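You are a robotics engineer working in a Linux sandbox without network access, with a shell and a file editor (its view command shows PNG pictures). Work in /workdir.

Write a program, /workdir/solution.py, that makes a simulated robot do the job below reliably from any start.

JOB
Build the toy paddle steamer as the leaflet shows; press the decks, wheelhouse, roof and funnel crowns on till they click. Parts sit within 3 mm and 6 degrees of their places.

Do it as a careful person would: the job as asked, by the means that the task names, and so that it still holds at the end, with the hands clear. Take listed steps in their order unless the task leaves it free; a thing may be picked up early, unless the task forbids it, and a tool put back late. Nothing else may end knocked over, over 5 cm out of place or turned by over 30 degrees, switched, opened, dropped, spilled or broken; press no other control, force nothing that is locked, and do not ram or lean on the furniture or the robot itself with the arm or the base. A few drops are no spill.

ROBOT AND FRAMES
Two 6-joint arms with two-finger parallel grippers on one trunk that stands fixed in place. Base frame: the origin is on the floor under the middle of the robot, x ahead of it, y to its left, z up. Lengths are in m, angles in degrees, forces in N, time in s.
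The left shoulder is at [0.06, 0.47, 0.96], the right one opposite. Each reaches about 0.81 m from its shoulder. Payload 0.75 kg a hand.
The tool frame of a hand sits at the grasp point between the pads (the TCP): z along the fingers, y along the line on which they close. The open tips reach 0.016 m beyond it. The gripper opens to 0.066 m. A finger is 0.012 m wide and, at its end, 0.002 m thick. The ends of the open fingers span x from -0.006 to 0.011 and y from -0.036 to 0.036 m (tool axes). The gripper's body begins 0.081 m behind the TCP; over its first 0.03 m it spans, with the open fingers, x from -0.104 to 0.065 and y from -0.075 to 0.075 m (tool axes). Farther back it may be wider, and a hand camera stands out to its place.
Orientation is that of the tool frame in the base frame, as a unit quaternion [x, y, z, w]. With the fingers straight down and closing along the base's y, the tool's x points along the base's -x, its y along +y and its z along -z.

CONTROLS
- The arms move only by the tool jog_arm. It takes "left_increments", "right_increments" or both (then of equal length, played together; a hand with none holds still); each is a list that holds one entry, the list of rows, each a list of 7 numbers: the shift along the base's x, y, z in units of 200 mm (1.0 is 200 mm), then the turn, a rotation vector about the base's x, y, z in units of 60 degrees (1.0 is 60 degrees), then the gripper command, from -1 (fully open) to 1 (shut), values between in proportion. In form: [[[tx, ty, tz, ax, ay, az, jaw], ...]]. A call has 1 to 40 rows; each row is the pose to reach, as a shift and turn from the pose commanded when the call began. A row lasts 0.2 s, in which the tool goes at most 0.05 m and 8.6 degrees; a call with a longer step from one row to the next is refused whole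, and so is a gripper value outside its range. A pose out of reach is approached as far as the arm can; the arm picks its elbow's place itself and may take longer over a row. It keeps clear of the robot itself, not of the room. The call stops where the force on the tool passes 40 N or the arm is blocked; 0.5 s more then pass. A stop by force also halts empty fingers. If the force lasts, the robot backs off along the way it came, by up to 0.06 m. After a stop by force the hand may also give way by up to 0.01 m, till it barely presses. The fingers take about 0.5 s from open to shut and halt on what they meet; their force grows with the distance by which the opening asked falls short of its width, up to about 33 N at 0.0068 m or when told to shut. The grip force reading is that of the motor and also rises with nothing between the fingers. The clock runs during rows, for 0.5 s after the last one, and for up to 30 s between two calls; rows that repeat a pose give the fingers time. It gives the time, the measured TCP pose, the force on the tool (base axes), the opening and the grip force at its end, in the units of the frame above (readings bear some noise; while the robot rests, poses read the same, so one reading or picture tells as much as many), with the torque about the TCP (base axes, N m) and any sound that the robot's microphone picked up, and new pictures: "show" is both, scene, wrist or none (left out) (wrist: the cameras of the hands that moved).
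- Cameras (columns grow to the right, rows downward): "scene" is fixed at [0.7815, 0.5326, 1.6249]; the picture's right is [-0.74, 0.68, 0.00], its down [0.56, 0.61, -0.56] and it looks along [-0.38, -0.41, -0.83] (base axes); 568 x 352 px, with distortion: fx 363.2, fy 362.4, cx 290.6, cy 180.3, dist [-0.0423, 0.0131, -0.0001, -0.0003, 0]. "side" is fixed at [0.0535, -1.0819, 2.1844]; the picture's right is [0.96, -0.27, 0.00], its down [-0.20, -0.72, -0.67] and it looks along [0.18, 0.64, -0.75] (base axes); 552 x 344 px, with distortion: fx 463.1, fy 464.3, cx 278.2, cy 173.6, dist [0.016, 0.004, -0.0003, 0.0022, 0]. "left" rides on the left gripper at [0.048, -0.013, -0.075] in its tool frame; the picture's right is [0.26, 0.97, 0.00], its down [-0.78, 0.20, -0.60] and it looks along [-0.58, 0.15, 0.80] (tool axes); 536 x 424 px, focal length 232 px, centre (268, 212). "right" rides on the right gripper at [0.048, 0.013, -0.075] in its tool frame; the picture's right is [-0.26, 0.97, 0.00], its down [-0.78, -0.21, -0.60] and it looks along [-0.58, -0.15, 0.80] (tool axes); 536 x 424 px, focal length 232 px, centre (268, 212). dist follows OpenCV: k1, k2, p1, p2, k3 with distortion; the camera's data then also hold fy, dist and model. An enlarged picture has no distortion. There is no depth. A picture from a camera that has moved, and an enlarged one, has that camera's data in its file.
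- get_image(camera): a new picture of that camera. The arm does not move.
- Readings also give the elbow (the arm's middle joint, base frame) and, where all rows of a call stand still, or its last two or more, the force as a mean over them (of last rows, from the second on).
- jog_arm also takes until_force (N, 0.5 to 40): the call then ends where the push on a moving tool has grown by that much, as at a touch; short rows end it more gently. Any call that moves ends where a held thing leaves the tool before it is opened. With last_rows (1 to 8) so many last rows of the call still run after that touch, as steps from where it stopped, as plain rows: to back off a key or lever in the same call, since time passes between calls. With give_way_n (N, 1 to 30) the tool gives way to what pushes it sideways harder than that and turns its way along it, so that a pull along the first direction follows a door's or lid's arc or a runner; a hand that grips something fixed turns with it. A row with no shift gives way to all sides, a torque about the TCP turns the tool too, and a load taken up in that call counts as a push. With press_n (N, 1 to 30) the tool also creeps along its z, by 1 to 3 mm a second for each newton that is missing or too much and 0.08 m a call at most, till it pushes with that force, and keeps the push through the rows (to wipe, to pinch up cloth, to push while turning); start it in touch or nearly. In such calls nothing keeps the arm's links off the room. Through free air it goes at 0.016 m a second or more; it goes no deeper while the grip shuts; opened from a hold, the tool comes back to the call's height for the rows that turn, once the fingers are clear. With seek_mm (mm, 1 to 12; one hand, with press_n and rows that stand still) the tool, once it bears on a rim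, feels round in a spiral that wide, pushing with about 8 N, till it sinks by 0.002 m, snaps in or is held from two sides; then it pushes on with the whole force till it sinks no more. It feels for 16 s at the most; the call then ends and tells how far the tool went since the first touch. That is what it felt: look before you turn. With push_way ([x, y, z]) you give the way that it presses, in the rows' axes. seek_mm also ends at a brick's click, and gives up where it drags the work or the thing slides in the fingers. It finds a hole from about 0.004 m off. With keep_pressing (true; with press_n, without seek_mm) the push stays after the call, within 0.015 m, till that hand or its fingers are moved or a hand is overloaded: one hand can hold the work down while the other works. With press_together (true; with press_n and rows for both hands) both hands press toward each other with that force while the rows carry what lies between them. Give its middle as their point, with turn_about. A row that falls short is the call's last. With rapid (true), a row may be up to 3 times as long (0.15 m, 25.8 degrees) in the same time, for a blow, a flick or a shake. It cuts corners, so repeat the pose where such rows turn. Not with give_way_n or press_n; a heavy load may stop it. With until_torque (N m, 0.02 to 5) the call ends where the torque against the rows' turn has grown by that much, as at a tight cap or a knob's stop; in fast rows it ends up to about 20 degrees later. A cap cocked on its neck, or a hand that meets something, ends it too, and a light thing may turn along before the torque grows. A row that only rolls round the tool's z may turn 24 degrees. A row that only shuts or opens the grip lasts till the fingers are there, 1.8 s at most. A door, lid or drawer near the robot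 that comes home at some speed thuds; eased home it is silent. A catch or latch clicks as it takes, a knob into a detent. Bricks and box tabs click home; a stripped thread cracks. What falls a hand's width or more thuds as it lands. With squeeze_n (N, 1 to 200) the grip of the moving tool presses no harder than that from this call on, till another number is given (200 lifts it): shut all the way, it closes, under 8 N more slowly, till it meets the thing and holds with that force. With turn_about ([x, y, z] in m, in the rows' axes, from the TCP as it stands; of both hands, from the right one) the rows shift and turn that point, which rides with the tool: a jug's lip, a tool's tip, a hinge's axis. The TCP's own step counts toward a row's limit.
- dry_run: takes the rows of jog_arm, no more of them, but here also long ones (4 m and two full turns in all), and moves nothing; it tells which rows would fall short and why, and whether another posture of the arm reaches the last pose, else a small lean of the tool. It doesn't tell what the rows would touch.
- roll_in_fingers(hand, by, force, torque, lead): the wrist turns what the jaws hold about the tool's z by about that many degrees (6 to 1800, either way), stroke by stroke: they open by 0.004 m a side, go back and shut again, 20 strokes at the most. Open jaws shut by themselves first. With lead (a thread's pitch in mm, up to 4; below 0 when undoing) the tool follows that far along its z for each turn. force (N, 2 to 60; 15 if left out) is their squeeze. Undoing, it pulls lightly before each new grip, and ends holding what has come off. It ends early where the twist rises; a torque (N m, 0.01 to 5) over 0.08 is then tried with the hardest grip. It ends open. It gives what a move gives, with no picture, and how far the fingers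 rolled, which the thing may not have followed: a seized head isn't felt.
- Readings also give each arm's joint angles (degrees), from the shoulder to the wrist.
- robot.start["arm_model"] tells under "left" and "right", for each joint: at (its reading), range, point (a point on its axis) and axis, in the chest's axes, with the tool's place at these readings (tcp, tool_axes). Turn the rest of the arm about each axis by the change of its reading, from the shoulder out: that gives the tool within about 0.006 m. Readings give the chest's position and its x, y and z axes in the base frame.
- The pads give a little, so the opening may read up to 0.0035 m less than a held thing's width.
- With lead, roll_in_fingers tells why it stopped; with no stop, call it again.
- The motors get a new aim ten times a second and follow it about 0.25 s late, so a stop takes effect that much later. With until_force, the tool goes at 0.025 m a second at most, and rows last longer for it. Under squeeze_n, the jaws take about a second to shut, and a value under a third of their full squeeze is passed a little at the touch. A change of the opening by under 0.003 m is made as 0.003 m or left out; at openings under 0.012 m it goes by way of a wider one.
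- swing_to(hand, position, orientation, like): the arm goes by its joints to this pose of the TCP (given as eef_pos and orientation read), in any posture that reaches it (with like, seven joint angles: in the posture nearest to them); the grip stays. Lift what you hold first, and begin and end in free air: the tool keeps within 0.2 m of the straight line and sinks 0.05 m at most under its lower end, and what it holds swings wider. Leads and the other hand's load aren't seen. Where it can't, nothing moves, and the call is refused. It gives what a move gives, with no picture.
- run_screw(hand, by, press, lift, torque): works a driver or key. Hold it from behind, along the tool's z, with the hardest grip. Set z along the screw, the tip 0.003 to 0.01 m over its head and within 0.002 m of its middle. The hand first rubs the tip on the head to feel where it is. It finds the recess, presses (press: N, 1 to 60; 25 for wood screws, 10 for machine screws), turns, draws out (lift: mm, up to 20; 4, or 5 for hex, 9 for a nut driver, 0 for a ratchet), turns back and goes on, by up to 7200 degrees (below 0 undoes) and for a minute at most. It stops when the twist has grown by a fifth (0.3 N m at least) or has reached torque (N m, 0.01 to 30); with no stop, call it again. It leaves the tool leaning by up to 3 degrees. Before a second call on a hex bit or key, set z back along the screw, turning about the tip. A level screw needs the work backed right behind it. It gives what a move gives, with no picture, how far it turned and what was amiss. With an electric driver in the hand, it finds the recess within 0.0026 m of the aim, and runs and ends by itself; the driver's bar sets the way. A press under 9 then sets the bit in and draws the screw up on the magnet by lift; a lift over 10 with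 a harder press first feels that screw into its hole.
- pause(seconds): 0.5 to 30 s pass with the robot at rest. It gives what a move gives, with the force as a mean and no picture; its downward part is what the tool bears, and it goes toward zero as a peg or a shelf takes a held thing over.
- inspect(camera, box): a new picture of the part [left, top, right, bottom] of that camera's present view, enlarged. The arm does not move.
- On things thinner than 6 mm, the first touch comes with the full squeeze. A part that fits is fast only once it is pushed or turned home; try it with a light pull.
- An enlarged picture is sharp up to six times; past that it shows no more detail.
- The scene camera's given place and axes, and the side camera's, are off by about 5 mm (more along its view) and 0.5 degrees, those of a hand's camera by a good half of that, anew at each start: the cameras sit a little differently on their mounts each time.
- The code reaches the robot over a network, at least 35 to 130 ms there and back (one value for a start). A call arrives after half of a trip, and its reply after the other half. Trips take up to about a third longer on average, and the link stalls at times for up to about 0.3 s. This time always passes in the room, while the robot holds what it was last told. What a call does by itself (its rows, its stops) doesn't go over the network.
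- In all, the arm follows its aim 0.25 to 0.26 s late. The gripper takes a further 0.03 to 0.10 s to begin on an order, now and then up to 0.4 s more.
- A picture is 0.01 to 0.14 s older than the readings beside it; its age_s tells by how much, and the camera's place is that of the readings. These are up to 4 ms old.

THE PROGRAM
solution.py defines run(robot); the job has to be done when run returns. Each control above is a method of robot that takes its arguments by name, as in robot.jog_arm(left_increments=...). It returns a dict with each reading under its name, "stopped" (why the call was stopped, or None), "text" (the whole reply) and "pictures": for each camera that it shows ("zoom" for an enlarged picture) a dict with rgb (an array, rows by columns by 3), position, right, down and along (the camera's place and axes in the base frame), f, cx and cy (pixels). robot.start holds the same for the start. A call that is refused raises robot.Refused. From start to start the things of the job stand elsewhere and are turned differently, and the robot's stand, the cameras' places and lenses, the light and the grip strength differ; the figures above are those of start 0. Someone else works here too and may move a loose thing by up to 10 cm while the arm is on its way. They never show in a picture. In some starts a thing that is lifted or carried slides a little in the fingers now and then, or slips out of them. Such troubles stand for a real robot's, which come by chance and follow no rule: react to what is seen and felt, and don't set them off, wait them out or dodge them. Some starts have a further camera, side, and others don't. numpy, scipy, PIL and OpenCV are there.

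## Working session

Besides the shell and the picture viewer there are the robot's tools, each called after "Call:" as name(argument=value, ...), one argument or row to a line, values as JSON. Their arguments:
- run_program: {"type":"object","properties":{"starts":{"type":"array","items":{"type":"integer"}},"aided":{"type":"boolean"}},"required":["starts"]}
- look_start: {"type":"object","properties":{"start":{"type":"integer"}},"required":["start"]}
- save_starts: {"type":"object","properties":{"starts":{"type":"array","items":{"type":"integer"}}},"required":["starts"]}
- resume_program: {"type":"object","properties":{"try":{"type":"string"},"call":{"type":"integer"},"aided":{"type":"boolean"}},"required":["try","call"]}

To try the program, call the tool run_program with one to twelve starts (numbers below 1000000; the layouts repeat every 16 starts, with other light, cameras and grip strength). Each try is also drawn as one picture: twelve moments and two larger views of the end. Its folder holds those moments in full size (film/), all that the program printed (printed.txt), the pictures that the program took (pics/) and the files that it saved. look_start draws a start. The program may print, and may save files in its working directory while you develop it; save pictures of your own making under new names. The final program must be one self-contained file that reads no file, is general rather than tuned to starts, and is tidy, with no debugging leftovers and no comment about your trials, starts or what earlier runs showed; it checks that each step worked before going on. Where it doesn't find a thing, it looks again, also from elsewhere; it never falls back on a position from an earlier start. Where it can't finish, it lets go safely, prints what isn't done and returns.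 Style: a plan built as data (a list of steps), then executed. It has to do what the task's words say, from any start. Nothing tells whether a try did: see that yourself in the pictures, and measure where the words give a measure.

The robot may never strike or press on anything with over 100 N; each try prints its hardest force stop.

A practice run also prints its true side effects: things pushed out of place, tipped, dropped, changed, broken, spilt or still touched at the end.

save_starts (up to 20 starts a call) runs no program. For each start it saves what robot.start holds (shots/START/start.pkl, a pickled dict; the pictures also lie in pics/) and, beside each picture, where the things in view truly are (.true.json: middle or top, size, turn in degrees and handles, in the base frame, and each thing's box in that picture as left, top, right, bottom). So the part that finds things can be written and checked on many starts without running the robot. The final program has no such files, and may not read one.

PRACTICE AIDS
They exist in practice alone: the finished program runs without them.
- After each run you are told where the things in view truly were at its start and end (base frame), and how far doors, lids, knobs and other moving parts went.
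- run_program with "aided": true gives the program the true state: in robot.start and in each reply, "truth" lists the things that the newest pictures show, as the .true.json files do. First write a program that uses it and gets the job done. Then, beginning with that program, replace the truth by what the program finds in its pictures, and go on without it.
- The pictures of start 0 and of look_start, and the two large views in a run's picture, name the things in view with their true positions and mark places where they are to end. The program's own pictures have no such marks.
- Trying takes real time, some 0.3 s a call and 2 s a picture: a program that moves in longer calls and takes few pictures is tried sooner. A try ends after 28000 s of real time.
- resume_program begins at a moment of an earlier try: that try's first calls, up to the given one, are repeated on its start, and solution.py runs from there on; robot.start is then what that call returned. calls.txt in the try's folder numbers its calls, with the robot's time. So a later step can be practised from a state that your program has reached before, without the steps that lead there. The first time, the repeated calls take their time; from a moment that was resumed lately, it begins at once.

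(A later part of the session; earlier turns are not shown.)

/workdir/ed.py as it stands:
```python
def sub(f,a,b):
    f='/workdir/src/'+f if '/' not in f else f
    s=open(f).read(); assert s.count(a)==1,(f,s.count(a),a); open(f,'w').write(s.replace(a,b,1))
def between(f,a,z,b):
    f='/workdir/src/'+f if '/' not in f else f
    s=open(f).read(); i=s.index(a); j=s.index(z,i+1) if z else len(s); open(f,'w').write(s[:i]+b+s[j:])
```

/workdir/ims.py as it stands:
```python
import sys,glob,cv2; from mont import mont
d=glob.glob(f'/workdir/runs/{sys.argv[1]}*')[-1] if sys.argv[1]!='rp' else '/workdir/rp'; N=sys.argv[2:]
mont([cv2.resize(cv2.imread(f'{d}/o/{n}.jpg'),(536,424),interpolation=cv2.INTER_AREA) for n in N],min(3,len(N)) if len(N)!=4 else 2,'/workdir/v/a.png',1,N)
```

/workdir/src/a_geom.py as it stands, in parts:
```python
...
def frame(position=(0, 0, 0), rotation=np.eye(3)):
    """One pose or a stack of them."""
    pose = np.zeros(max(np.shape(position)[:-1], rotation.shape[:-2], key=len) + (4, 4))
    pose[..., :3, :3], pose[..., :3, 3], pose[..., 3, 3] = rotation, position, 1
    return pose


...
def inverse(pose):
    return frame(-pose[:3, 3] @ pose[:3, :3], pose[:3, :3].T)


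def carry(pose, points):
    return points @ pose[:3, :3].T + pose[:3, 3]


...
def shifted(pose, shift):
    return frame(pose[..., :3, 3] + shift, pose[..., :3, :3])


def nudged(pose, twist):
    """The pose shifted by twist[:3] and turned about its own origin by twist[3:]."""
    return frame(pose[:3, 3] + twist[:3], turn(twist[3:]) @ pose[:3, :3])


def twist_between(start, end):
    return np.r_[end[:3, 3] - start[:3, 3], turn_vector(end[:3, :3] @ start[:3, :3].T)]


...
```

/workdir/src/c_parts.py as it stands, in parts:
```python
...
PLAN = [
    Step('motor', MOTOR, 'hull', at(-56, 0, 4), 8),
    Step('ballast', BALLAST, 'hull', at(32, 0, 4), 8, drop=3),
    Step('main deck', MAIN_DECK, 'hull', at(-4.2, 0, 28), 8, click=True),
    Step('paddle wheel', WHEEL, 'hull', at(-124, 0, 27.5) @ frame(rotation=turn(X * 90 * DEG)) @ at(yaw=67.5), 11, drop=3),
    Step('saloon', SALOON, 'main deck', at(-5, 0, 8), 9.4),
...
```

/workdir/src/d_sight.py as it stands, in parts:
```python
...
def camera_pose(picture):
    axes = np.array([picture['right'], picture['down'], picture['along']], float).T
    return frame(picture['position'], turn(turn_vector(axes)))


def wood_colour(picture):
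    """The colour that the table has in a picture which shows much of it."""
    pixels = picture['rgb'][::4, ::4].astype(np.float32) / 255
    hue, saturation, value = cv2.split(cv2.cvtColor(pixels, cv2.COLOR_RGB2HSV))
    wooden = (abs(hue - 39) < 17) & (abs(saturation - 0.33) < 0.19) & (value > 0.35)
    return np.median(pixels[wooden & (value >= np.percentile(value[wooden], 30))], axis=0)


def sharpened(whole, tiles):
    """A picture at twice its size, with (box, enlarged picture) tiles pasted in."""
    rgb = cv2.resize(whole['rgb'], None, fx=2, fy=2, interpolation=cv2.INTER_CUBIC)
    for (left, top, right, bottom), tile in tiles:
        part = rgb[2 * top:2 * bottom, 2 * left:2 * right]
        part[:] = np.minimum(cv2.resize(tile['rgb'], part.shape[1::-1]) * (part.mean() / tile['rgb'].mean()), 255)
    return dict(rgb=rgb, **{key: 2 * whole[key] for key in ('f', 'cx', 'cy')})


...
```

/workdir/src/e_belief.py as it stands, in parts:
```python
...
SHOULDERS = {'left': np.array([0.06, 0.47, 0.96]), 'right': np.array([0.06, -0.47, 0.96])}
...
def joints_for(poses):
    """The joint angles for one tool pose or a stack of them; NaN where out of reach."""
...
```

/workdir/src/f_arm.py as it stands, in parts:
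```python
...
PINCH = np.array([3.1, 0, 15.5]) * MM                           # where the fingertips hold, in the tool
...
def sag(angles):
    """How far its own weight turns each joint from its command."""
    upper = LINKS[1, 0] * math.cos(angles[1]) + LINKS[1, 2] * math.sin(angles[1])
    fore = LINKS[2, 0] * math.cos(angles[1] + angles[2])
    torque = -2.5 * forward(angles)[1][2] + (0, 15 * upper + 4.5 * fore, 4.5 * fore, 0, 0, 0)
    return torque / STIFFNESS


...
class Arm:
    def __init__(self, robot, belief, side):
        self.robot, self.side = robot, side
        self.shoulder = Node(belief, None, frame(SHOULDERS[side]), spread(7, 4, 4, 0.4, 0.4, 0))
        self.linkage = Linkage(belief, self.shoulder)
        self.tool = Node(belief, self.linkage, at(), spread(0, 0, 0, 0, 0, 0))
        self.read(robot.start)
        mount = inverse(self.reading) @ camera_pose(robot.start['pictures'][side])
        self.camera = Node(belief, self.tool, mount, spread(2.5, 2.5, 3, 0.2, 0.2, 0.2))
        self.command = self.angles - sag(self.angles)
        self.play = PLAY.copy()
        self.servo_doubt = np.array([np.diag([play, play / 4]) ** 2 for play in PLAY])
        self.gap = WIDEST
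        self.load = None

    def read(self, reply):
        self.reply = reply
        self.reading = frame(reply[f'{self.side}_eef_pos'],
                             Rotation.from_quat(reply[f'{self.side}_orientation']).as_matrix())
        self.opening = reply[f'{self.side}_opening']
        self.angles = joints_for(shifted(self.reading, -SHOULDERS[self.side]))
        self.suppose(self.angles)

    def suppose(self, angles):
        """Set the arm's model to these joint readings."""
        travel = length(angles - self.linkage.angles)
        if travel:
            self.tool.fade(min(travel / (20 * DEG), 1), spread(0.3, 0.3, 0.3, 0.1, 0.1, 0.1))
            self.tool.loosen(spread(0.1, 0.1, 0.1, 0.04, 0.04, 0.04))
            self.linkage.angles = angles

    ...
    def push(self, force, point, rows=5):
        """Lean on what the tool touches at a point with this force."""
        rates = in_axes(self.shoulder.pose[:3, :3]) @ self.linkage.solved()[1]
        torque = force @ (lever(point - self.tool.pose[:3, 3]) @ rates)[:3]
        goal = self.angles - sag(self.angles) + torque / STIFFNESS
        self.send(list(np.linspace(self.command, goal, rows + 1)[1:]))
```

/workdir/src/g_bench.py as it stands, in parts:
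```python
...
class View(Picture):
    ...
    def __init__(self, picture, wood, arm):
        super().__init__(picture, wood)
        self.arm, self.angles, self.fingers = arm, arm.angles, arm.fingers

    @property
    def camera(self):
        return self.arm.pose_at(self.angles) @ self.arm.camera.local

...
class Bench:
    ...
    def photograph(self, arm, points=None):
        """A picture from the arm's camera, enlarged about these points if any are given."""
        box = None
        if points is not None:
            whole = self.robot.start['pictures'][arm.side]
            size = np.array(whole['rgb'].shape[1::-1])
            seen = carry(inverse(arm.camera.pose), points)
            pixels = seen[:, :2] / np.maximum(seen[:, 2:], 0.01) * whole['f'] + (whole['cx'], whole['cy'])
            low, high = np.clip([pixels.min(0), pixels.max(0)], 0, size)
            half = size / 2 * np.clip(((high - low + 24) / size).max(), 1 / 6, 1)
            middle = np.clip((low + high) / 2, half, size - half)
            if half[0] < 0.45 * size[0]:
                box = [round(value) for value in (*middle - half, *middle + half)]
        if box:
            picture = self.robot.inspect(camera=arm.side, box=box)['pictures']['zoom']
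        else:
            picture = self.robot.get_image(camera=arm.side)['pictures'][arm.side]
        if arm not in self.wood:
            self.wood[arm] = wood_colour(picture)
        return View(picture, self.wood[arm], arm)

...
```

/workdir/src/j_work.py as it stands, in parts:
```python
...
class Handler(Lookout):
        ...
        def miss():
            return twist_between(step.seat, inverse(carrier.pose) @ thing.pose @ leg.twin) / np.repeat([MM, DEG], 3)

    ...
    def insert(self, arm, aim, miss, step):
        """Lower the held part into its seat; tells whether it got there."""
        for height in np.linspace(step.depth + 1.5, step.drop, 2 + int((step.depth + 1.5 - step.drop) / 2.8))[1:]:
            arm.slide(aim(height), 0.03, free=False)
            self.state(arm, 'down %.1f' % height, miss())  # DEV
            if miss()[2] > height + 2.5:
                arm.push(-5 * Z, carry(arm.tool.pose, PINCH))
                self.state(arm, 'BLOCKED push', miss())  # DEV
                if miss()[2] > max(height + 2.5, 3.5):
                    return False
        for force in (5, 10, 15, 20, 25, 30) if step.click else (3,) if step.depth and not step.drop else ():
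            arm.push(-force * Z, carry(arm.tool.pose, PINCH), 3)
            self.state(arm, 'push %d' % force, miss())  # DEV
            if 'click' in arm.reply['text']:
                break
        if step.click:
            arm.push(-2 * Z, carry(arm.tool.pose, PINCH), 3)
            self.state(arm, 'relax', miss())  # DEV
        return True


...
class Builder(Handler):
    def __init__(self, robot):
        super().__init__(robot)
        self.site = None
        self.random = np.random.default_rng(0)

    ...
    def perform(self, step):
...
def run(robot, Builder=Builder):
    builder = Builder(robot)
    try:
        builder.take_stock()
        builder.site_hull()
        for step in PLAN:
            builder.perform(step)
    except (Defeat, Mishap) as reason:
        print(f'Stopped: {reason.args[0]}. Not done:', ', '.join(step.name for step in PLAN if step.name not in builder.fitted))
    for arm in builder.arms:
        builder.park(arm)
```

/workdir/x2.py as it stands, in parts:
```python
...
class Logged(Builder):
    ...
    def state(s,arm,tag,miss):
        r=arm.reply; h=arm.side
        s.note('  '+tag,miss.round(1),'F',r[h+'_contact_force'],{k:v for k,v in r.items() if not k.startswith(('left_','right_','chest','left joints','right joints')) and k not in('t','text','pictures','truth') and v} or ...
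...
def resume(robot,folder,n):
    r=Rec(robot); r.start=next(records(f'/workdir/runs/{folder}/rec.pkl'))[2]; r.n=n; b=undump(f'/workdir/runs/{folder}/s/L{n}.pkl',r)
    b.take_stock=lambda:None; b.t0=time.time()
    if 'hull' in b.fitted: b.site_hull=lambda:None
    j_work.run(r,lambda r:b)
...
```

```bash
cd /workdir && python - <<'EOF'
from ed import *
between('f_arm.py','    def read(self, reply):','    def suppose','''    def read(self, reply):
        self.reply, self.opening = reply, reply[f'{self.side}_opening']
        self.locate(frame(reply[f'{self.side}_eef_pos'], Rotation.from_quat(reply[f'{self.side}_orientation']).as_matrix()))

    def read_picture(self, picture):
        """The arm may have settled since its last reading; a picture's camera pose tells where."""
        self.mountings.append(twist_between(self.camera.base, inverse(self.reading) @ camera_pose(picture)))
        self.locate(camera_pose(picture) @ inverse(nudged(self.camera.base, np.median(self.mountings, 0))))

    def locate(self, reading):
        self.reading, self.angles = reading, joints_for(shifted(reading, -SHOULDERS[self.side]))
        self.suppose(self.angles)

''')
sub('f_arm.py','''        self.command = self.angles - sag(self.angles)
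        self.play''','''        self.mountings = []
        self.command = self.angles - sag(self.angles)
        self.play''')
sub('g_bench.py','''        super().__init__(picture, wood)
''','''        super().__init__(picture, wood)
        arm.read_picture(picture)
''')
sub('g_bench.py','''        if arm not in self.wood:
            self.wood[arm] = wood_colour(picture)
''','')
sub('d_sight.py',"return dict(rgb=rgb, **","return dict(whole, rgb=rgb, **")
between('j_work.py','        for force in (5, 10,','        return True','''        for force in () if step.drop or not step.depth else (6, 12, 18, 24, 30):
            arm.push(-force * Z, carry(arm.tool.pose, PINCH), 3)
            self.state(arm, 'push %d' % force, miss())  # DEV
            if 'click' in arm.reply['text'] or not step.click and force > 6 and miss()[2] < 1:
                break
        if step.depth and not step.drop:
            arm.push(-3 * Z, carry(arm.tool.pose, PINCH), 3)
            self.state(arm, 'relax', miss())  # DEV
''')
sub('j_work.py','''        for step in PLAN:
            builder.perform(step)''','''        for step in PLAN:
            if step.name in builder.fitted: continue  # DEV
            builder.perform(step)''')
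EOF
cat > sol.sh <<'EOF'
#!/bin/bash
# sol.sh            -> whole run ; sol.sh FOLDER N -> resume from snapshot
if [ -z "$1" ]; then printf "import sys; sys.path.insert(0,'/workdir')\nfrom x2 import run\n" > /workdir/solution.py
else printf "import sys; sys.path.insert(0,'/workdir')\nimport x2\ndef run(robot): x2.resume(robot,'$1',$2)\n" > /workdir/solution.py; fi
EOF
chmod +x sol.sh; ./sol.sh
```

```text
(no output)
```

Call:
run_program(
  starts=[23,24],
)

```text
start 23: the program ran to its end; ended at 575 s after 526 calls; force stops 0; side effects: none; picture: runs/030_start23/film.png
truly, at the start (base frame, m): boat hull middle [0.467, 0.041, 0.755], turned -91.0 degrees; ballast bar middle [0.54, 0.149, 0.738], turned 88.0 degrees; clockwork motor middle [0.31, 0.111, 0.741], turned -151.0 degrees; paddle wheel middle [0.37, -0.023, 0.755], turned -74.0 degrees; deck pillar middle [0.421, 0.4, 0.751], turned -17.0 degrees; deck pillar middle [0.395, 0.156, 0.751], turned -79.0 degrees; deck pillar middle [0.255, 0.369, 0.751], turned 18.0 degrees; deck pillar middle [0.554, 0.07, 0.751], turned 136.0 degrees; boat funnel middle [0.363, 0.045, 0.753], turned 171.0 degrees; boat funnel middle [0.555, 0.006, 0.753], turned 166.0 degrees; boat saloon middle [0.442, 0.327, 0.744], turned -88.0 degrees; boat mast middle [0.372, 0.383, 0.782], turned -90.0 degrees; boat flag middle [0.294, 0.368, 0.74], turned 72.0 degrees; life ring middle [0.373, 0.253, 0.76], turned -90.0 degrees; main deck middle [0.514, 0.385, 0.739], turned 98.0 degrees; funnel crown middle [0.553, -0.428, 0.737], turned -112.0 degrees
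truly, at the end (base frame, m): boat hull middle [0.346, 0.05, 0.755], turned 119.0 degrees; ballast bar middle [0.33, 0.078, 0.742], turned -60.0 degrees; clockwork motor middle [0.373, 0.002, 0.745], turned -61.0 degrees; paddle wheel middle [0.408, -0.057, 0.758], turned -61.0 degrees; deck pillar middle [0.396, -0.001, 0.78], turned 61.0 degrees; deck pillar middle [0.363, -0.019, 0.78], turned -25.0 degrees; deck pillar middle [0.306, 0.084, 0.78], turned -126.0 degrees; deck pillar middle [0.338, 0.102, 0.78], turned 82.0 degrees; boat funnel middle [0.447, 0.237, 0.753], turned -78.0 degrees; boat funnel middle [0.555, 0.006, 0.753], turned 166.0 degrees; boat saloon middle [0.351, 0.041, 0.78], turned 119.0 degrees; boat mast middle [0.372, 0.383, 0.782], turned -90.0 degrees; boat flag middle [0.294, 0.368, 0.74], turned 72.0 degrees; life ring middle [0.373, 0.253, 0.76], turned -90.0 degrees; main deck middle [0.348, 0.046, 0.768], turned 119.0 degrees; funnel crown middle [0.553, -0.428, 0.737], turned -112.0 degrees
Stopped: no recovery yet. Not done: upper deck, aft funnel, forward funnel, wheelhouse, aft crown, forward crown, roof, mast, life ring, flag

start 24: the program ran to its end; ended at 314 s after 272 calls; force stops 0; side effects: boat deck is still touched; picture: runs/030_start24/film.png
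truly, at the start (base frame, m): boat hull middle [0.503, -0.08, 0.762], turned -85.0 degrees; ballast bar middle [0.339, 0.041, 0.745], turned 92.0 degrees; clockwork motor middle [0.365, -0.225, 0.748], turned 170.0 degrees; paddle wheel middle [0.398, -0.07, 0.761], turned -71.0 degrees; deck pillar middle [0.325, 0.316, 0.758], turned 150.0 degrees; deck pillar middle [0.464, 0.113, 0.758], turned -101.0 degrees; deck pillar middle [0.304, 0.096, 0.758], turned 12.0 degrees; deck pillar middle [0.38, 0.074, 0.758], turned 89.0 degrees; boat funnel middle [0.44, -0.378, 0.76], turned -77.0 degrees; boat funnel middle [0.376, -0.166, 0.76], turned 161.0 degrees; boat saloon middle [0.463, 0.282, 0.751], turned 87.0 degrees; boat mast middle [0.406, 0.287, 0.789], turned -90.0 degrees; boat flag middle [0.578, 0.078, 0.747], turned -72.0 degrees; life ring middle [0.407, 0.157, 0.767], turned -90.0 degrees; main deck middle [0.542, 0.22, 0.746], turned -96.0 degrees; funnel crown middle [0.372, -0.34, 0.744], turned 56.0 degrees
truly, at the end (base frame, m): boat hull middle [0.396, -0.043, 0.762], turned 141.0 degrees; ballast bar middle [0.371, -0.024, 0.749], turned -39.0 degrees; clockwork motor middle [0.439, -0.079, 0.752], turned -39.0 degrees; paddle wheel middle [0.413, -0.512, 0.761], turned 52.0 degrees; deck pillar middle [0.325, 0.316, 0.758], turned 150.0 degrees; deck pillar middle [0.464, 0.113, 0.758], turned -101.0 degrees; deck pillar middle [0.304, 0.096, 0.758], turned 12.0 degrees; deck pillar middle [0.38, 0.074, 0.758], turned 89.0 degrees; boat funnel middle [0.44, -0.378, 0.76], turned -77.0 degrees; boat funnel middle [0.376, -0.166, 0.76], turned 161.0 degrees; boat saloon middle [0.463, 0.282, 0.751], turned 87.0 degrees; boat mast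 middle [0.406, 0.287, 0.789], turned -90.0 degrees; boat flag middle [0.578, 0.078, 0.747], turned -72.0 degrees; life ring middle [0.407, 0.157, 0.767], turned -90.0 degrees; main deck middle [0.29, 0.399, 0.985], turned 165.0 degrees; funnel crown middle [0.372, -0.34, 0.744], turned 56.0 degrees
Stopped: no recovery yet. Not done: main deck, paddle wheel, saloon, aft port pillar, aft starboard pillar, forward port pillar, forward starboard pillar, upper deck, aft funnel, forward funnel, wheelhouse, aft crown, forward crown, roof, mast, life ring, flag
```

```bash
cd /workdir && for d in runs/030*; do echo $d; grep -E "LEG|PLACED|MISHAP|stock|hunt|GONE" $d/log.txt | cut -c1-120; tail -22 $d/log.txt | cut -c1-200; done
```

```text
runs/030_start23
[66 41s] stock [] 0.7280895075419226
[66 41s] LEG paddle wheel -> table right cost 7.0 tilt 7/8 skew 0 pinch [ 9. -4.  0.] spare [16. 16.] [ 0.37 -0.03] [ 0.
[89 88s] PLACED table paddle wheel q 0.85 [-0.3  0.9  0.  -0.  -0.  -0.5]
[89 88s] LEG funnel -> table left cost 7.3 tilt 5/5 skew 0 pinch [ 0. -0. 30.] spare [16. 16.] [0.37 0.05] [0.45 0.24] r
[111 116s] PLACED table funnel q 0.91 [-0.5  0.8  0.  -0.  -0.   0.3]
[111 116s] LEG motor -> table left cost 8.5 tilt 5/5 skew 0 pinch [ 0.  0. 10.] spare [16. 16.] [0.31 0.11] [0.51 0.24] 
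[136 147s] PLACED table motor q 1.00 [ 0.  -0.7  0.  -0.  -0.  -0.2]
[136 147s] LEG hull -> hull left cost 6.3 tilt 0/0 skew 0 pinch [ 10. -31.  19.] spare [16. 16.] [0.44 0.04] [0.38 0.07]
[159 177s] PLACED hull hull q 0.74 [ 0.2  0.9  0.   0.  -0.   0.1]
[159 177s] LEG motor -> motor left cost 8.1 tilt 5/5 skew 0 pinch [ 0.  0. 12.] spare [16. 10.] [0.51 0.24] [ 0.38 -0.  
[206 222s] PLACED motor motor q 0.98 [ 0.5  0.1  0.9  0.  -0.7 -0.1]
[206 222s] LEG ballast -> ballast left cost 11.8 tilt 0/0 skew 0 pinch [ 0.  0. 11.] spare [16. 16.] [0.54 0.16] [0.34 0
[235 255s] PLACED ballast ballast q 0.99 [ 0.3  0.1  1.4 -0.4 -0.8  0.3]
[235 255s] LEG main deck -> main deck left cost 6.1 tilt 5/5 skew 0 pinch [-3.  0. 11.] spare [16. 10.] [0.51 0.38] [0.3
[274 296s] PLACED main deck main deck q 0.78 [ 0.3  0.2  0.7  0.  -0.1 -0. ]
[274 296s] LEG paddle wheel -> paddle wheel right cost 7.3 tilt 2/2 skew 0 pinch [12.  5. -0.] spare [16. 16.] [ 0.45 -0
[304 330s] PLACED paddle wheel paddle wheel q 0.80 [ -0.4  -0.6   0.1   0.4 -12.1   0.4]
[304 330s] LEG saloon -> saloon left cost 5.2 tilt 5/5 skew 0 pinch [ 0.  0. 13.] spare [16. 16.] [0.44 0.33] [0.36 0.04
[341 375s] PLACED saloon saloon q 0.77 [ 0.1 -0.2  0.4 -0.1 -0.3 -0.1]
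[341 375s] LEG pillar -> aft port pillar left cost 5.5 tilt 5/5 skew 0 pinch [-0.  0. 23.] spare [16. 16.] [0.39 0.16] [
[375 409s] PLACED aft port pillar pillar q 0.77 [-0.8 -0.1 -0.2 -0.2 -0.2  0. ]
[375 409s] LEG pillar -> aft starboard pillar left cost 5.5 tilt 5/5 skew 0 pinch [ 0. -0. 23.] spare [16. 16.] [0.42 0.
[408 444s] PLACED aft starboard pillar pillar q 0.79 [-0.1  0.  -0.  -0.  -0.3  0. ]
[408 444s] LEG pillar -> forward port pillar left cost 5.6 tilt 5/5 skew 0 pinch [ 0. -0. 23.] spare [16. 16.] [0.25 0.3
[442 484s] PLACED forward port pillar pillar q 0.87 [-0.1  0.1  0.3  0.1 -0.3 -0. ]
[442 484s] LEG pillar -> forward starboard pillar left cost 7.4 tilt 20/20 skew 0 pinch [-0.  0. 23.] spare [16. 16.] [0
[488 528s] PLACED forward starboard pillar pillar q 0.90 [ 0.1 -0.4  0.4  0.  -0.5 -0. ]
[488 528s] LEG upper deck -> upper deck right cost 5.8 tilt 10/10 skew 0 pinch [-3.  0. 11.] spare [16. 16.] [ 0.52 -0.1
[525 571s] PLACED upper deck upper deck q 0.71 [-1.2  1.9  0.2  0.4 -0.4 -0.8]
[525 571s] MISHAP the upper deck is not in its seat
[505 551s]   approach 18 0.7 [ 0.3 -2.6 -1.5]
[506 552s]   approach 18 0 [ 0.5 -0.4 -1.6]
[507 552s]   look hull 0.57 d0.4/0.1; main deck 0.94 d0.2/0.1; upper deck 0.68 d0.0/0.2
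[508 554s]   approach 12 2 [ 0.3 -0.3  1.6]
[509 554s]   look hull 0.59 d0.1/0.1; main deck 0.97 d0.2/0.1; upper deck 0.66 d0.0/0.1
[510 555s]   approach 8 2 [0.7 0.5 2.6]
[511 556s]   approach 8 0.7 [-1.3  0.5  0.4]
[512 557s]   approach 8 0 [-0.2 -0.1 -0.2]
[512 557s] mouth [-0.   0.2  8.   0.1  0.1  0.1]
[513 558s]   down 5.5 [-0.5  0.5  4.1 -0.1  0.  -0.1] F [-1.0, -1.2, 1.0] 
[514 558s]   down 2.7 [-0.6 -0.2  3.2 -0.3  0.   0. ] F [-2.0, -4.2, 0.3] 
[515 560s]   down 0.0 [-0.3 -0.2  2.5 -0.1 -0.1  0.1] F [-2.1, -3.0, 0.9] 
[516 561s]   BLOCKED push [-0.3 -0.2  1.7 -0.4 -0.2  0. ] F [1.9, 3.8, 5.3] 
[517 562s]   push 6 [-0.6  0.1  1.7 -0.4 -0.2  0. ] F [0.2, 0.3, 7.5] 
[518 564s]   push 12 [-0.7  0.4  1.6 -0.4 -0.2  0. ] F [1.0, 3.6, 10.1] 
[519 565s]   push 18 [-0.8  0.9  1.7 -0.4 -0.2  0. ] F [1.7, 2.7, 13.2] 
[520 566s]   push 24 [-0.8  1.1  1.6 -0.4 -0.2  0. ] F [3.4, 6.3, 17.8] 
[521 567s]   push 30 [-1.7  2.4  0.4 -0.  -0.1  0. ] F [3.9, 8.4, 23.0] {'heard': 'snap'}
[522 568s]   relax [-1.8  2.6  0.4 -0.  -0.1  0. ] F [0.7, 1.8, 5.5] 
[525 571s]   look hull 0.28 d2.3/0.4; main deck 0.20 d0.6/0.2; upper deck 0.71 d3.1/1.0
[525 571s] PLACED upper deck upper deck q 0.71 [-1.2  1.9  0.2  0.4 -0.4 -0.8]
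[525 571s] MISHAP the upper deck is not in its seat
runs/030_start24
[66 40s] stock [] 0.7349423415628762
[66 40s] LEG paddle wheel -> table right cost 7.2 tilt 8/8 skew 0 pinch [ 9. -4.  0.] spare [16. 16.] [ 0.4  -0.07] [ 0.
[90 93s] PLACED table paddle wheel q 0.85 [-0.9 -0.4  0.   0.  -0.  -0.2]
[90 93s] LEG ballast -> table right cost 8.3 tilt 5/5 skew 0 pinch [ 0. -0.  7.] spare [16. 16.] [0.34 0.04] [ 0.51 -0.6
[111 125s] PLACED table ballast q 0.91 [-0.   0.1  0.1  0.   0.  -0. ]
[111 125s] LEG hull -> hull right cost 6.1 tilt 5/5 skew 0 pinch [ 10. -31.  19.] spare [16. 16.] [ 0.48 -0.09] [ 0.41 -
[135 156s] PLACED hull hull q 0.57 [ 0.   0.8  0.   0.  -0.   0.6]
[135 156s] LEG motor -> motor right cost 7.9 tilt 5/5 skew 0 pinch [ 0.  0. 12.] spare [16. 10.] [ 0.37 -0.22] [ 0.44 -0
[168 199s] PLACED motor motor q 0.98 [-0.7 -0.1  1.6 -0.6 -0.3 -0. ]
[168 199s] LEG ballast -> ballast right cost 10.6 tilt 0/0 skew 0 pinch [ 0.  0. 11.] spare [16. 16.] [ 0.51 -0.61] [ 0.
[197 230s] PLACED ballast ballast q 0.98 [-0.1  0.4  1.7  0.2 -0.7 -0.3]
[197 230s] LEG main deck -> main deck left cost 9.4 tilt 15/15 skew 0 pinch [-3.  0. 12.] spare [16. 10.] [0.55 0.22] [ 
[271 310s] MISHAP the main deck does not go in
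[251 290s]   approach 10 2 [-0.3 -0.7  5. ]
[252 291s]   approach 10 0.7 [0.9 0.3 1.5]
[253 292s]   approach 10 0 [ 1.3 -1.5  1.7]
[254 293s]   approach 10 0 [ 1.  -0.   0.3]
[255 294s]   approach 10 0 [-0.8  0.4 -0.9]
[255 294s] mouth [ 0.9  0.1  8.6 -0.  -0.1 -0.3]
[256 295s]   down 7.1 [-0.6 -0.   9.2 -0.2  0.3 -0.3] F [-1.3, 1.6, -0.5] 
[257 296s]   down 4.8 [-0.6  0.4  8.6  0.   0.2 -0.1] F [-3.2, 3.6, 2.4] 
[258 298s]   BLOCKED push [-0.4 -0.5  8.1 -0.1  0.2 -0. ] F [2.3, -2.9, 2.5] 
[260 300s]   approach 19 2 [0.3 0.3 3.2]
[261 300s]   look hull 0.90 d1.1/0.2; main deck 0.69 d0.2/0.8
[262 301s]   approach 13 2 [0.1 1.1 3.7]
[263 302s]   approach 13 0.7 [-0.1 -0.3  1.7]
[264 302s]   look hull 0.79 d0.5/0.1; main deck 0.68 d0.0/0.0
[265 303s]   approach 10 2 [-0.2  0.9  0.1]
[266 304s]   approach 10 0.7 [ 0.8 -0.7  0.3]
[267 305s]   approach 10 0 [-0.   0.2 -0.4]
[267 305s] mouth [ 0.2 -0.1  9.2 -0.  -0.3 -0.1]
[268 306s]   down 7.1 [-0.8  0.3  9.4  0.2  0.1 -0. ] F [1.9, -4.3, -1.6] 
[269 307s]   down 4.8 [-1.8 -0.6  8.3 -0.1  0.5  0.3] F [-0.8, 0.6, 2.0] 
[270 308s]   BLOCKED push [-1.8 -0.6  8.2 -0.1  0.5  0.3] F [1.1, -0.8, 1.4] 
[271 310s] MISHAP the main deck does not go in
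```

```bash
cd /workdir && cat > lg.sh <<'EOF'
#!/bin/bash
# lg.sh RUN from to [grep -v pattern]
awk -v a=$2 -v b=$3 '{n=substr($1,2)+0; if(n>=a&&n<=b) print}' /workdir/runs/$1*/log.txt | grep -vE "${4:-^$}" | sed -E 's/^\[([0-9]+) [0-9]+s\]/\1/; s/ +/ /g' | cut -c1-150
EOF
chmod +x lg.sh; ./lg.sh 030_start23 168 306 approach; echo; ./lg.sh 030_start24 208 245 approach; python ims.py 030_start24 261 264
```

```text
168 grip 20.9 22.0
170 look motor 0.98 d0.3/0.3
170 inhand [ 0.2 -0. -0.5 0.3 0.1 -0.1]
172 look hull 0.69 d0.2/0.1; motor 0.95 d0.2/0.2
174 look hull 0.75 d0.2/0.1; motor 0.98 d0.4/0.6
176 look hull 0.72 d0.2/0.1; motor 0.93 d0.2/0.3
181 mouth [-0.6 -0.4 10.1 0.1 0.2 0.2]
182 down 7.1 [ 0.4 0.1 8.2 0.2 0. -0.3] F [-1.2, 0.2, 0.5] 
183 down 4.8 [-1.7 -0. 6.9 0.1 0.5 -0.3] F [-1.2, 2.1, 0.4] 
184 down 2.4 [-0.7 -0.2 4.8 0.1 0.2 -0.2] F [-2.1, 4.7, 0.6] 
185 down 0.0 [-1.7 -0.1 4. 0.2 0.1 -0.2] F [-1.9, 3.4, 1.6] 
186 BLOCKED push [-2. -0.1 3.6 0.1 0.2 -0.2] F [2.5, -2.5, 0.9] 
189 look hull 0.76 d1.0/0.1; motor 0.99 d0.0/0.1
192 look hull 0.74 d0.1/0.1; motor 0.97 d0.0/0.0
196 mouth [ 0.4 -0.2 8.7 0. -0.3 0.1]
197 down 7.1 [-1. 0.3 7.2 0. 0.2 0.1] F [0.7, -2.3, 0.1] 
198 down 4.8 [ 0.7 0.4 5.3 -0. -0.2 0.1] F [-1.9, 1.8, 1.0] 
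199 down 2.4 [ 1. 0.2 3.3 0. -0.3 0.1] F [-1.7, 2.5, 3.5] 
200 down 0.0 [ 0.6 0.1 1.6 0.1 -0.1 0.1] F [-3.1, 2.5, 3.3] 
201 push 6 [ 0.7 0. 0.5 -0.1 -0.1 0.1] F [0.8, -3.2, 2.5] 
202 push 12 [ 1.7 -0.1 0.3 0. -0.3 0.1] F [-1.1, 0.8, 7.7] 
203 relax [ 1.7 -0.1 0.5 0. -0.3 0.1] F [0.4, -1.3, -1.5] 
206 JUMP hull 0.71>0.61
206 look hull 0.71 d1.4/0.1; motor 0.98 d1.0/0.7
206 PLACED motor motor q 0.98 [ 0.5 0.1 0.9 0. -0.7 -0.1]
206 LEG ballast -> ballast left cost 11.8 tilt 0/0 skew 0 pinch [ 0. 0. 11.] spare [16. 16.] [0.54 0.16] [0.34 0.08] real 261
208 look ballast 0.83 d0.8/0.1
211 look ballast 0.72 d0.2/0.1
215 look ballast 0.80 d0.3/0.0
216 grip 17.3 18.0
218 look ballast 0.71 d0.5/0.2
218 inhand [ 0.5 0. -1.1 -0.2 -0.3 0. ]
220 look hull 0.67 d1.1/0.1; ballast 0.75 d0.4/0.3
222 JUMP hull 0.77>0.67
222 look hull 0.77 d1.6/0.2; ballast 0.84 d0.1/0.2
224 look hull 0.74 d0.2/0.0; ballast 0.86 d0.0/0.1
229 mouth [ 0.7 0. 8.8 0. -0.3 0.2]
230 down 7.3 [ 0.6 -0.1 6.2 -0. 0. -0.3] F [0.4, -1.0, -0.9] 
231 down 5.2 [-0. -0.1 5.5 -0. 0. 0.2] F [-0.3, 1.4, -0.3] 
232 down 3.0 [-0.2 -0.4 3.2 -0.1 -0. 0.2] F [-1.9, 2.6, 0.9] 
235 look hull 0.82 d0.2/0.0; ballast 0.99 d1.5/0.9
235 PLACED ballast ballast q 0.99 [ 0.3 0.1 1.4 -0.4 -0.8 0.3]
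235 LEG main deck -> main deck left cost 6.1 tilt 5/5 skew 0 pinch [-3. 0. 11.] spare [16. 10.] [0.51 0.38] [0.36 0.04] real 296
237 look main deck 0.77 d0.5/0.1
239 look main deck 0.79 d0.2/0.0
244 look main deck 0.75 d0.1/0.0
245 grip 32.0 33.4
247 look main deck 0.71 d0.2/0.3
247 inhand [-0.5 0.1 -0.2 -0.3 0.1 0.1]
249 look main deck 0.67 d0.0/0.0
251 look hull 0.72 d0.5/0.2; main deck 0.73 d0.0/0.0
255 look hull 0.70 d0.3/0.1; main deck 0.72 d0.0/0.0
260 mouth [ 1. -0.5 8.2 -0.1 -0.1 -0.2]
261 down 7.1 [ 0. -0.4 8.1 0.2 0. 0.1] F [-1.8, 3.0, 1.4] 
262 down 4.8 [-0.2 -0.4 7.9 0.2 0. 0.1] F [-1.7, 3.4, 3.7] 
263 BLOCKED push [-0.2 -0.1 6.9 0.3 0.2 0. ] F [2.6, -1.6, -0.5] 
264 down 2.4 [-1.1 -0.3 3.9 0.3 0.3 0.1] F [-1.4, 2.3, 0.3] 
265 down 0.0 [-1.3 -0.1 2.1 0.3 0.3 0.1] F [-1.5, 1.6, 0.2] 
266 push 6 [-0.6 -0. 1.4 0.3 0.3 0.1] F [1.6, -1.8, 2.9] 
267 push 12 [-0.3 -0.2 1.2 0.2 0.2 0. ] F [1.9, -2.4, 9.3] 
268 push 18 [-0.2 -0.1 1.2 0.3 0.2 0. ] F [2.2, -4.4, 12.0] 
269 push 24 [-0.2 -0. 1.1 0.3 0.3 0. ] F [4.0, -4.4, 14.1] 
270 push 30 [ 0.5 -0. -0.1 0.4 0.3 0. ] F [4.7, -5.4, 22.3] {'heard': 'snap'}
271 relax [ 0.5 0.1 -0. 0.4 0.3 0. ] F [-0.8, -1.8, 3.4] 
274 look hull 0.75 d0.5/0.1; main deck 0.78 d0.8/0.1
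274 PLACED main deck main deck q 0.78 [ 0.3 0.2 0.7 0. -0.1 -0. ]
274 LEG paddle wheel -> paddle wheel right cost 7.3 tilt 2/2 skew 0 pinch [12. 5. -0.] spare [16. 16.] [ 0.45 -0.37] [ 0.41 -0.05] real 347
277 look paddle wheel 0.87 d0.7/0.2
279 look paddle wheel 0.86 d0.2/0.1
285 look paddle wheel 0.88 d0.5/0.2
286 grip 47.9 49.4
288 look paddle wheel 0.88 d0.2/0.3
288 inhand [-0.8 -0.3 0.1 0.1 -0.3 -0.3]
290 look hull 0.87 d1.2/0.2; paddle wheel 0.83 d0.1/0.2
292 look hull 0.84 d0.4/0.1; paddle wheel 0.87 d0.1/0.2
295 look hull 0.82 d0.1/0.1; paddle wheel 0.87 d0.1/0.1
297 mouth [-0.3 0.4 13.4 0. 0.2 0.2]
298 down 10.1 [ 0.5 -1.2 10.3 -0.2 -0.3 -0.1] F [-1.8, -1.5, 0.0] 
299 down 7.8 [-0.3 0. 8.1 -0.1 -0.1 0. ] F [1.0, -0.1, 0.4] 
300 down 5.4 [ 0.1 -0.4 5.7 -0.1 -0. 0. ] F [-1.8, -2.1, 0.1] 
301 down 3.0 [ 0. -0.8 3.4 -0.4 -0.1 0.2] F [-0.3, 0.2, 0.6] 
304 JUMP paddle wheel 0.80>0.48
304 look hull 0.79 d0.7/0.1; paddle wheel 0.80 d0.7/12.1
304 PLACED paddle wheel paddle wheel q 0.80 [ -0.4 -0.6 0.1 0.4 -12.1 0.4]
304 LEG saloon -> saloon left cost 5.2 tilt 5/5 skew 0 pinch [ 0. 0. 13.] spare [16. 16.] [0.44 0.33] [0.36 0.04] real 385

209 look main deck 0.75 d0.2/0.0
210 grip 32.199999999999996 33.4
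212 look main deck 0.75 d0.3/0.2
212 inhand [ 0.5 0.1 -0.1 -0.2 0.2 -0. ]
214 look main deck 0.62 d0.0/0.2
217 look hull 0.76 d1.6/0.3; main deck 0.69 d0.0/0.1
220 look hull 0.70 d0.2/0.0; main deck 0.70 d0.0/0.0
224 mouth [-0.3 -0.2 8.8 0.1 0.1 -0.1]
225 down 7.1 [-0.6 -0.6 8.3 -0.1 0.1 0.1] F [-3.2, 4.3, 2.6] 
226 down 4.8 [-1. -0.2 6.8 0.1 0.2 0.1] F [-1.2, 2.3, 2.8] 
227 down 2.4 [-1.1 -0.2 5.8 0. 0.3 0.1] F [-0.5, 2.0, 3.2] 
228 BLOCKED push [-0.5 -0.5 4.3 -0. 0.2 0.1] F [-1.0, 1.4, 3.5] 
229 down 0.0 [-1. -0.5 4.3 -0.1 0.3 0.1] F [-2.4, 2.8, 4.7] 
230 BLOCKED push [-1. -0.5 4.2 -0.1 0.3 0.1] F [-1.1, -0.4, 2.6] 
233 look hull 0.76 d0.9/0.2; main deck 0.69 d0.7/3.0
235 look hull 0.74 d0.5/0.0; main deck 0.70 d0.0/0.1
238 mouth [ 0.3 0. 10.2 0. -0.1 -0.1]
239 down 7.1 [-0.5 0.1 9.9 0. 0.1 -0.1] F [0.4, 0.8, 0.7] 
240 BLOCKED push [ 0.5 -0.4 8.5 0. -0.1 -0.1] F [2.0, -2.0, 2.0] 
241 down 4.8 [ 0.5 -0.7 7.3 -0.1 -0.1 0.1] F [-2.2, 4.5, 2.5] 
242 BLOCKED push [ 0.6 -1.3 5.6 -0.2 0.1 -0. ] F [3.3, -3.3, 2.3] 
243 down 2.4 [ 0.4 -0.6 4.5 -0.1 0. 0.1] F [-2.9, 5.6, -0.2] 
244 down 0.0 [-0.8 0.3 3.8 -0. 0.1 0.1] F [-2.6, 6.1, 1.1] 
245 BLOCKED push [-0.8 0.5 3.7 -0.1 0.1 -0.1] F [0.5, -3.0, 1.0] 
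```

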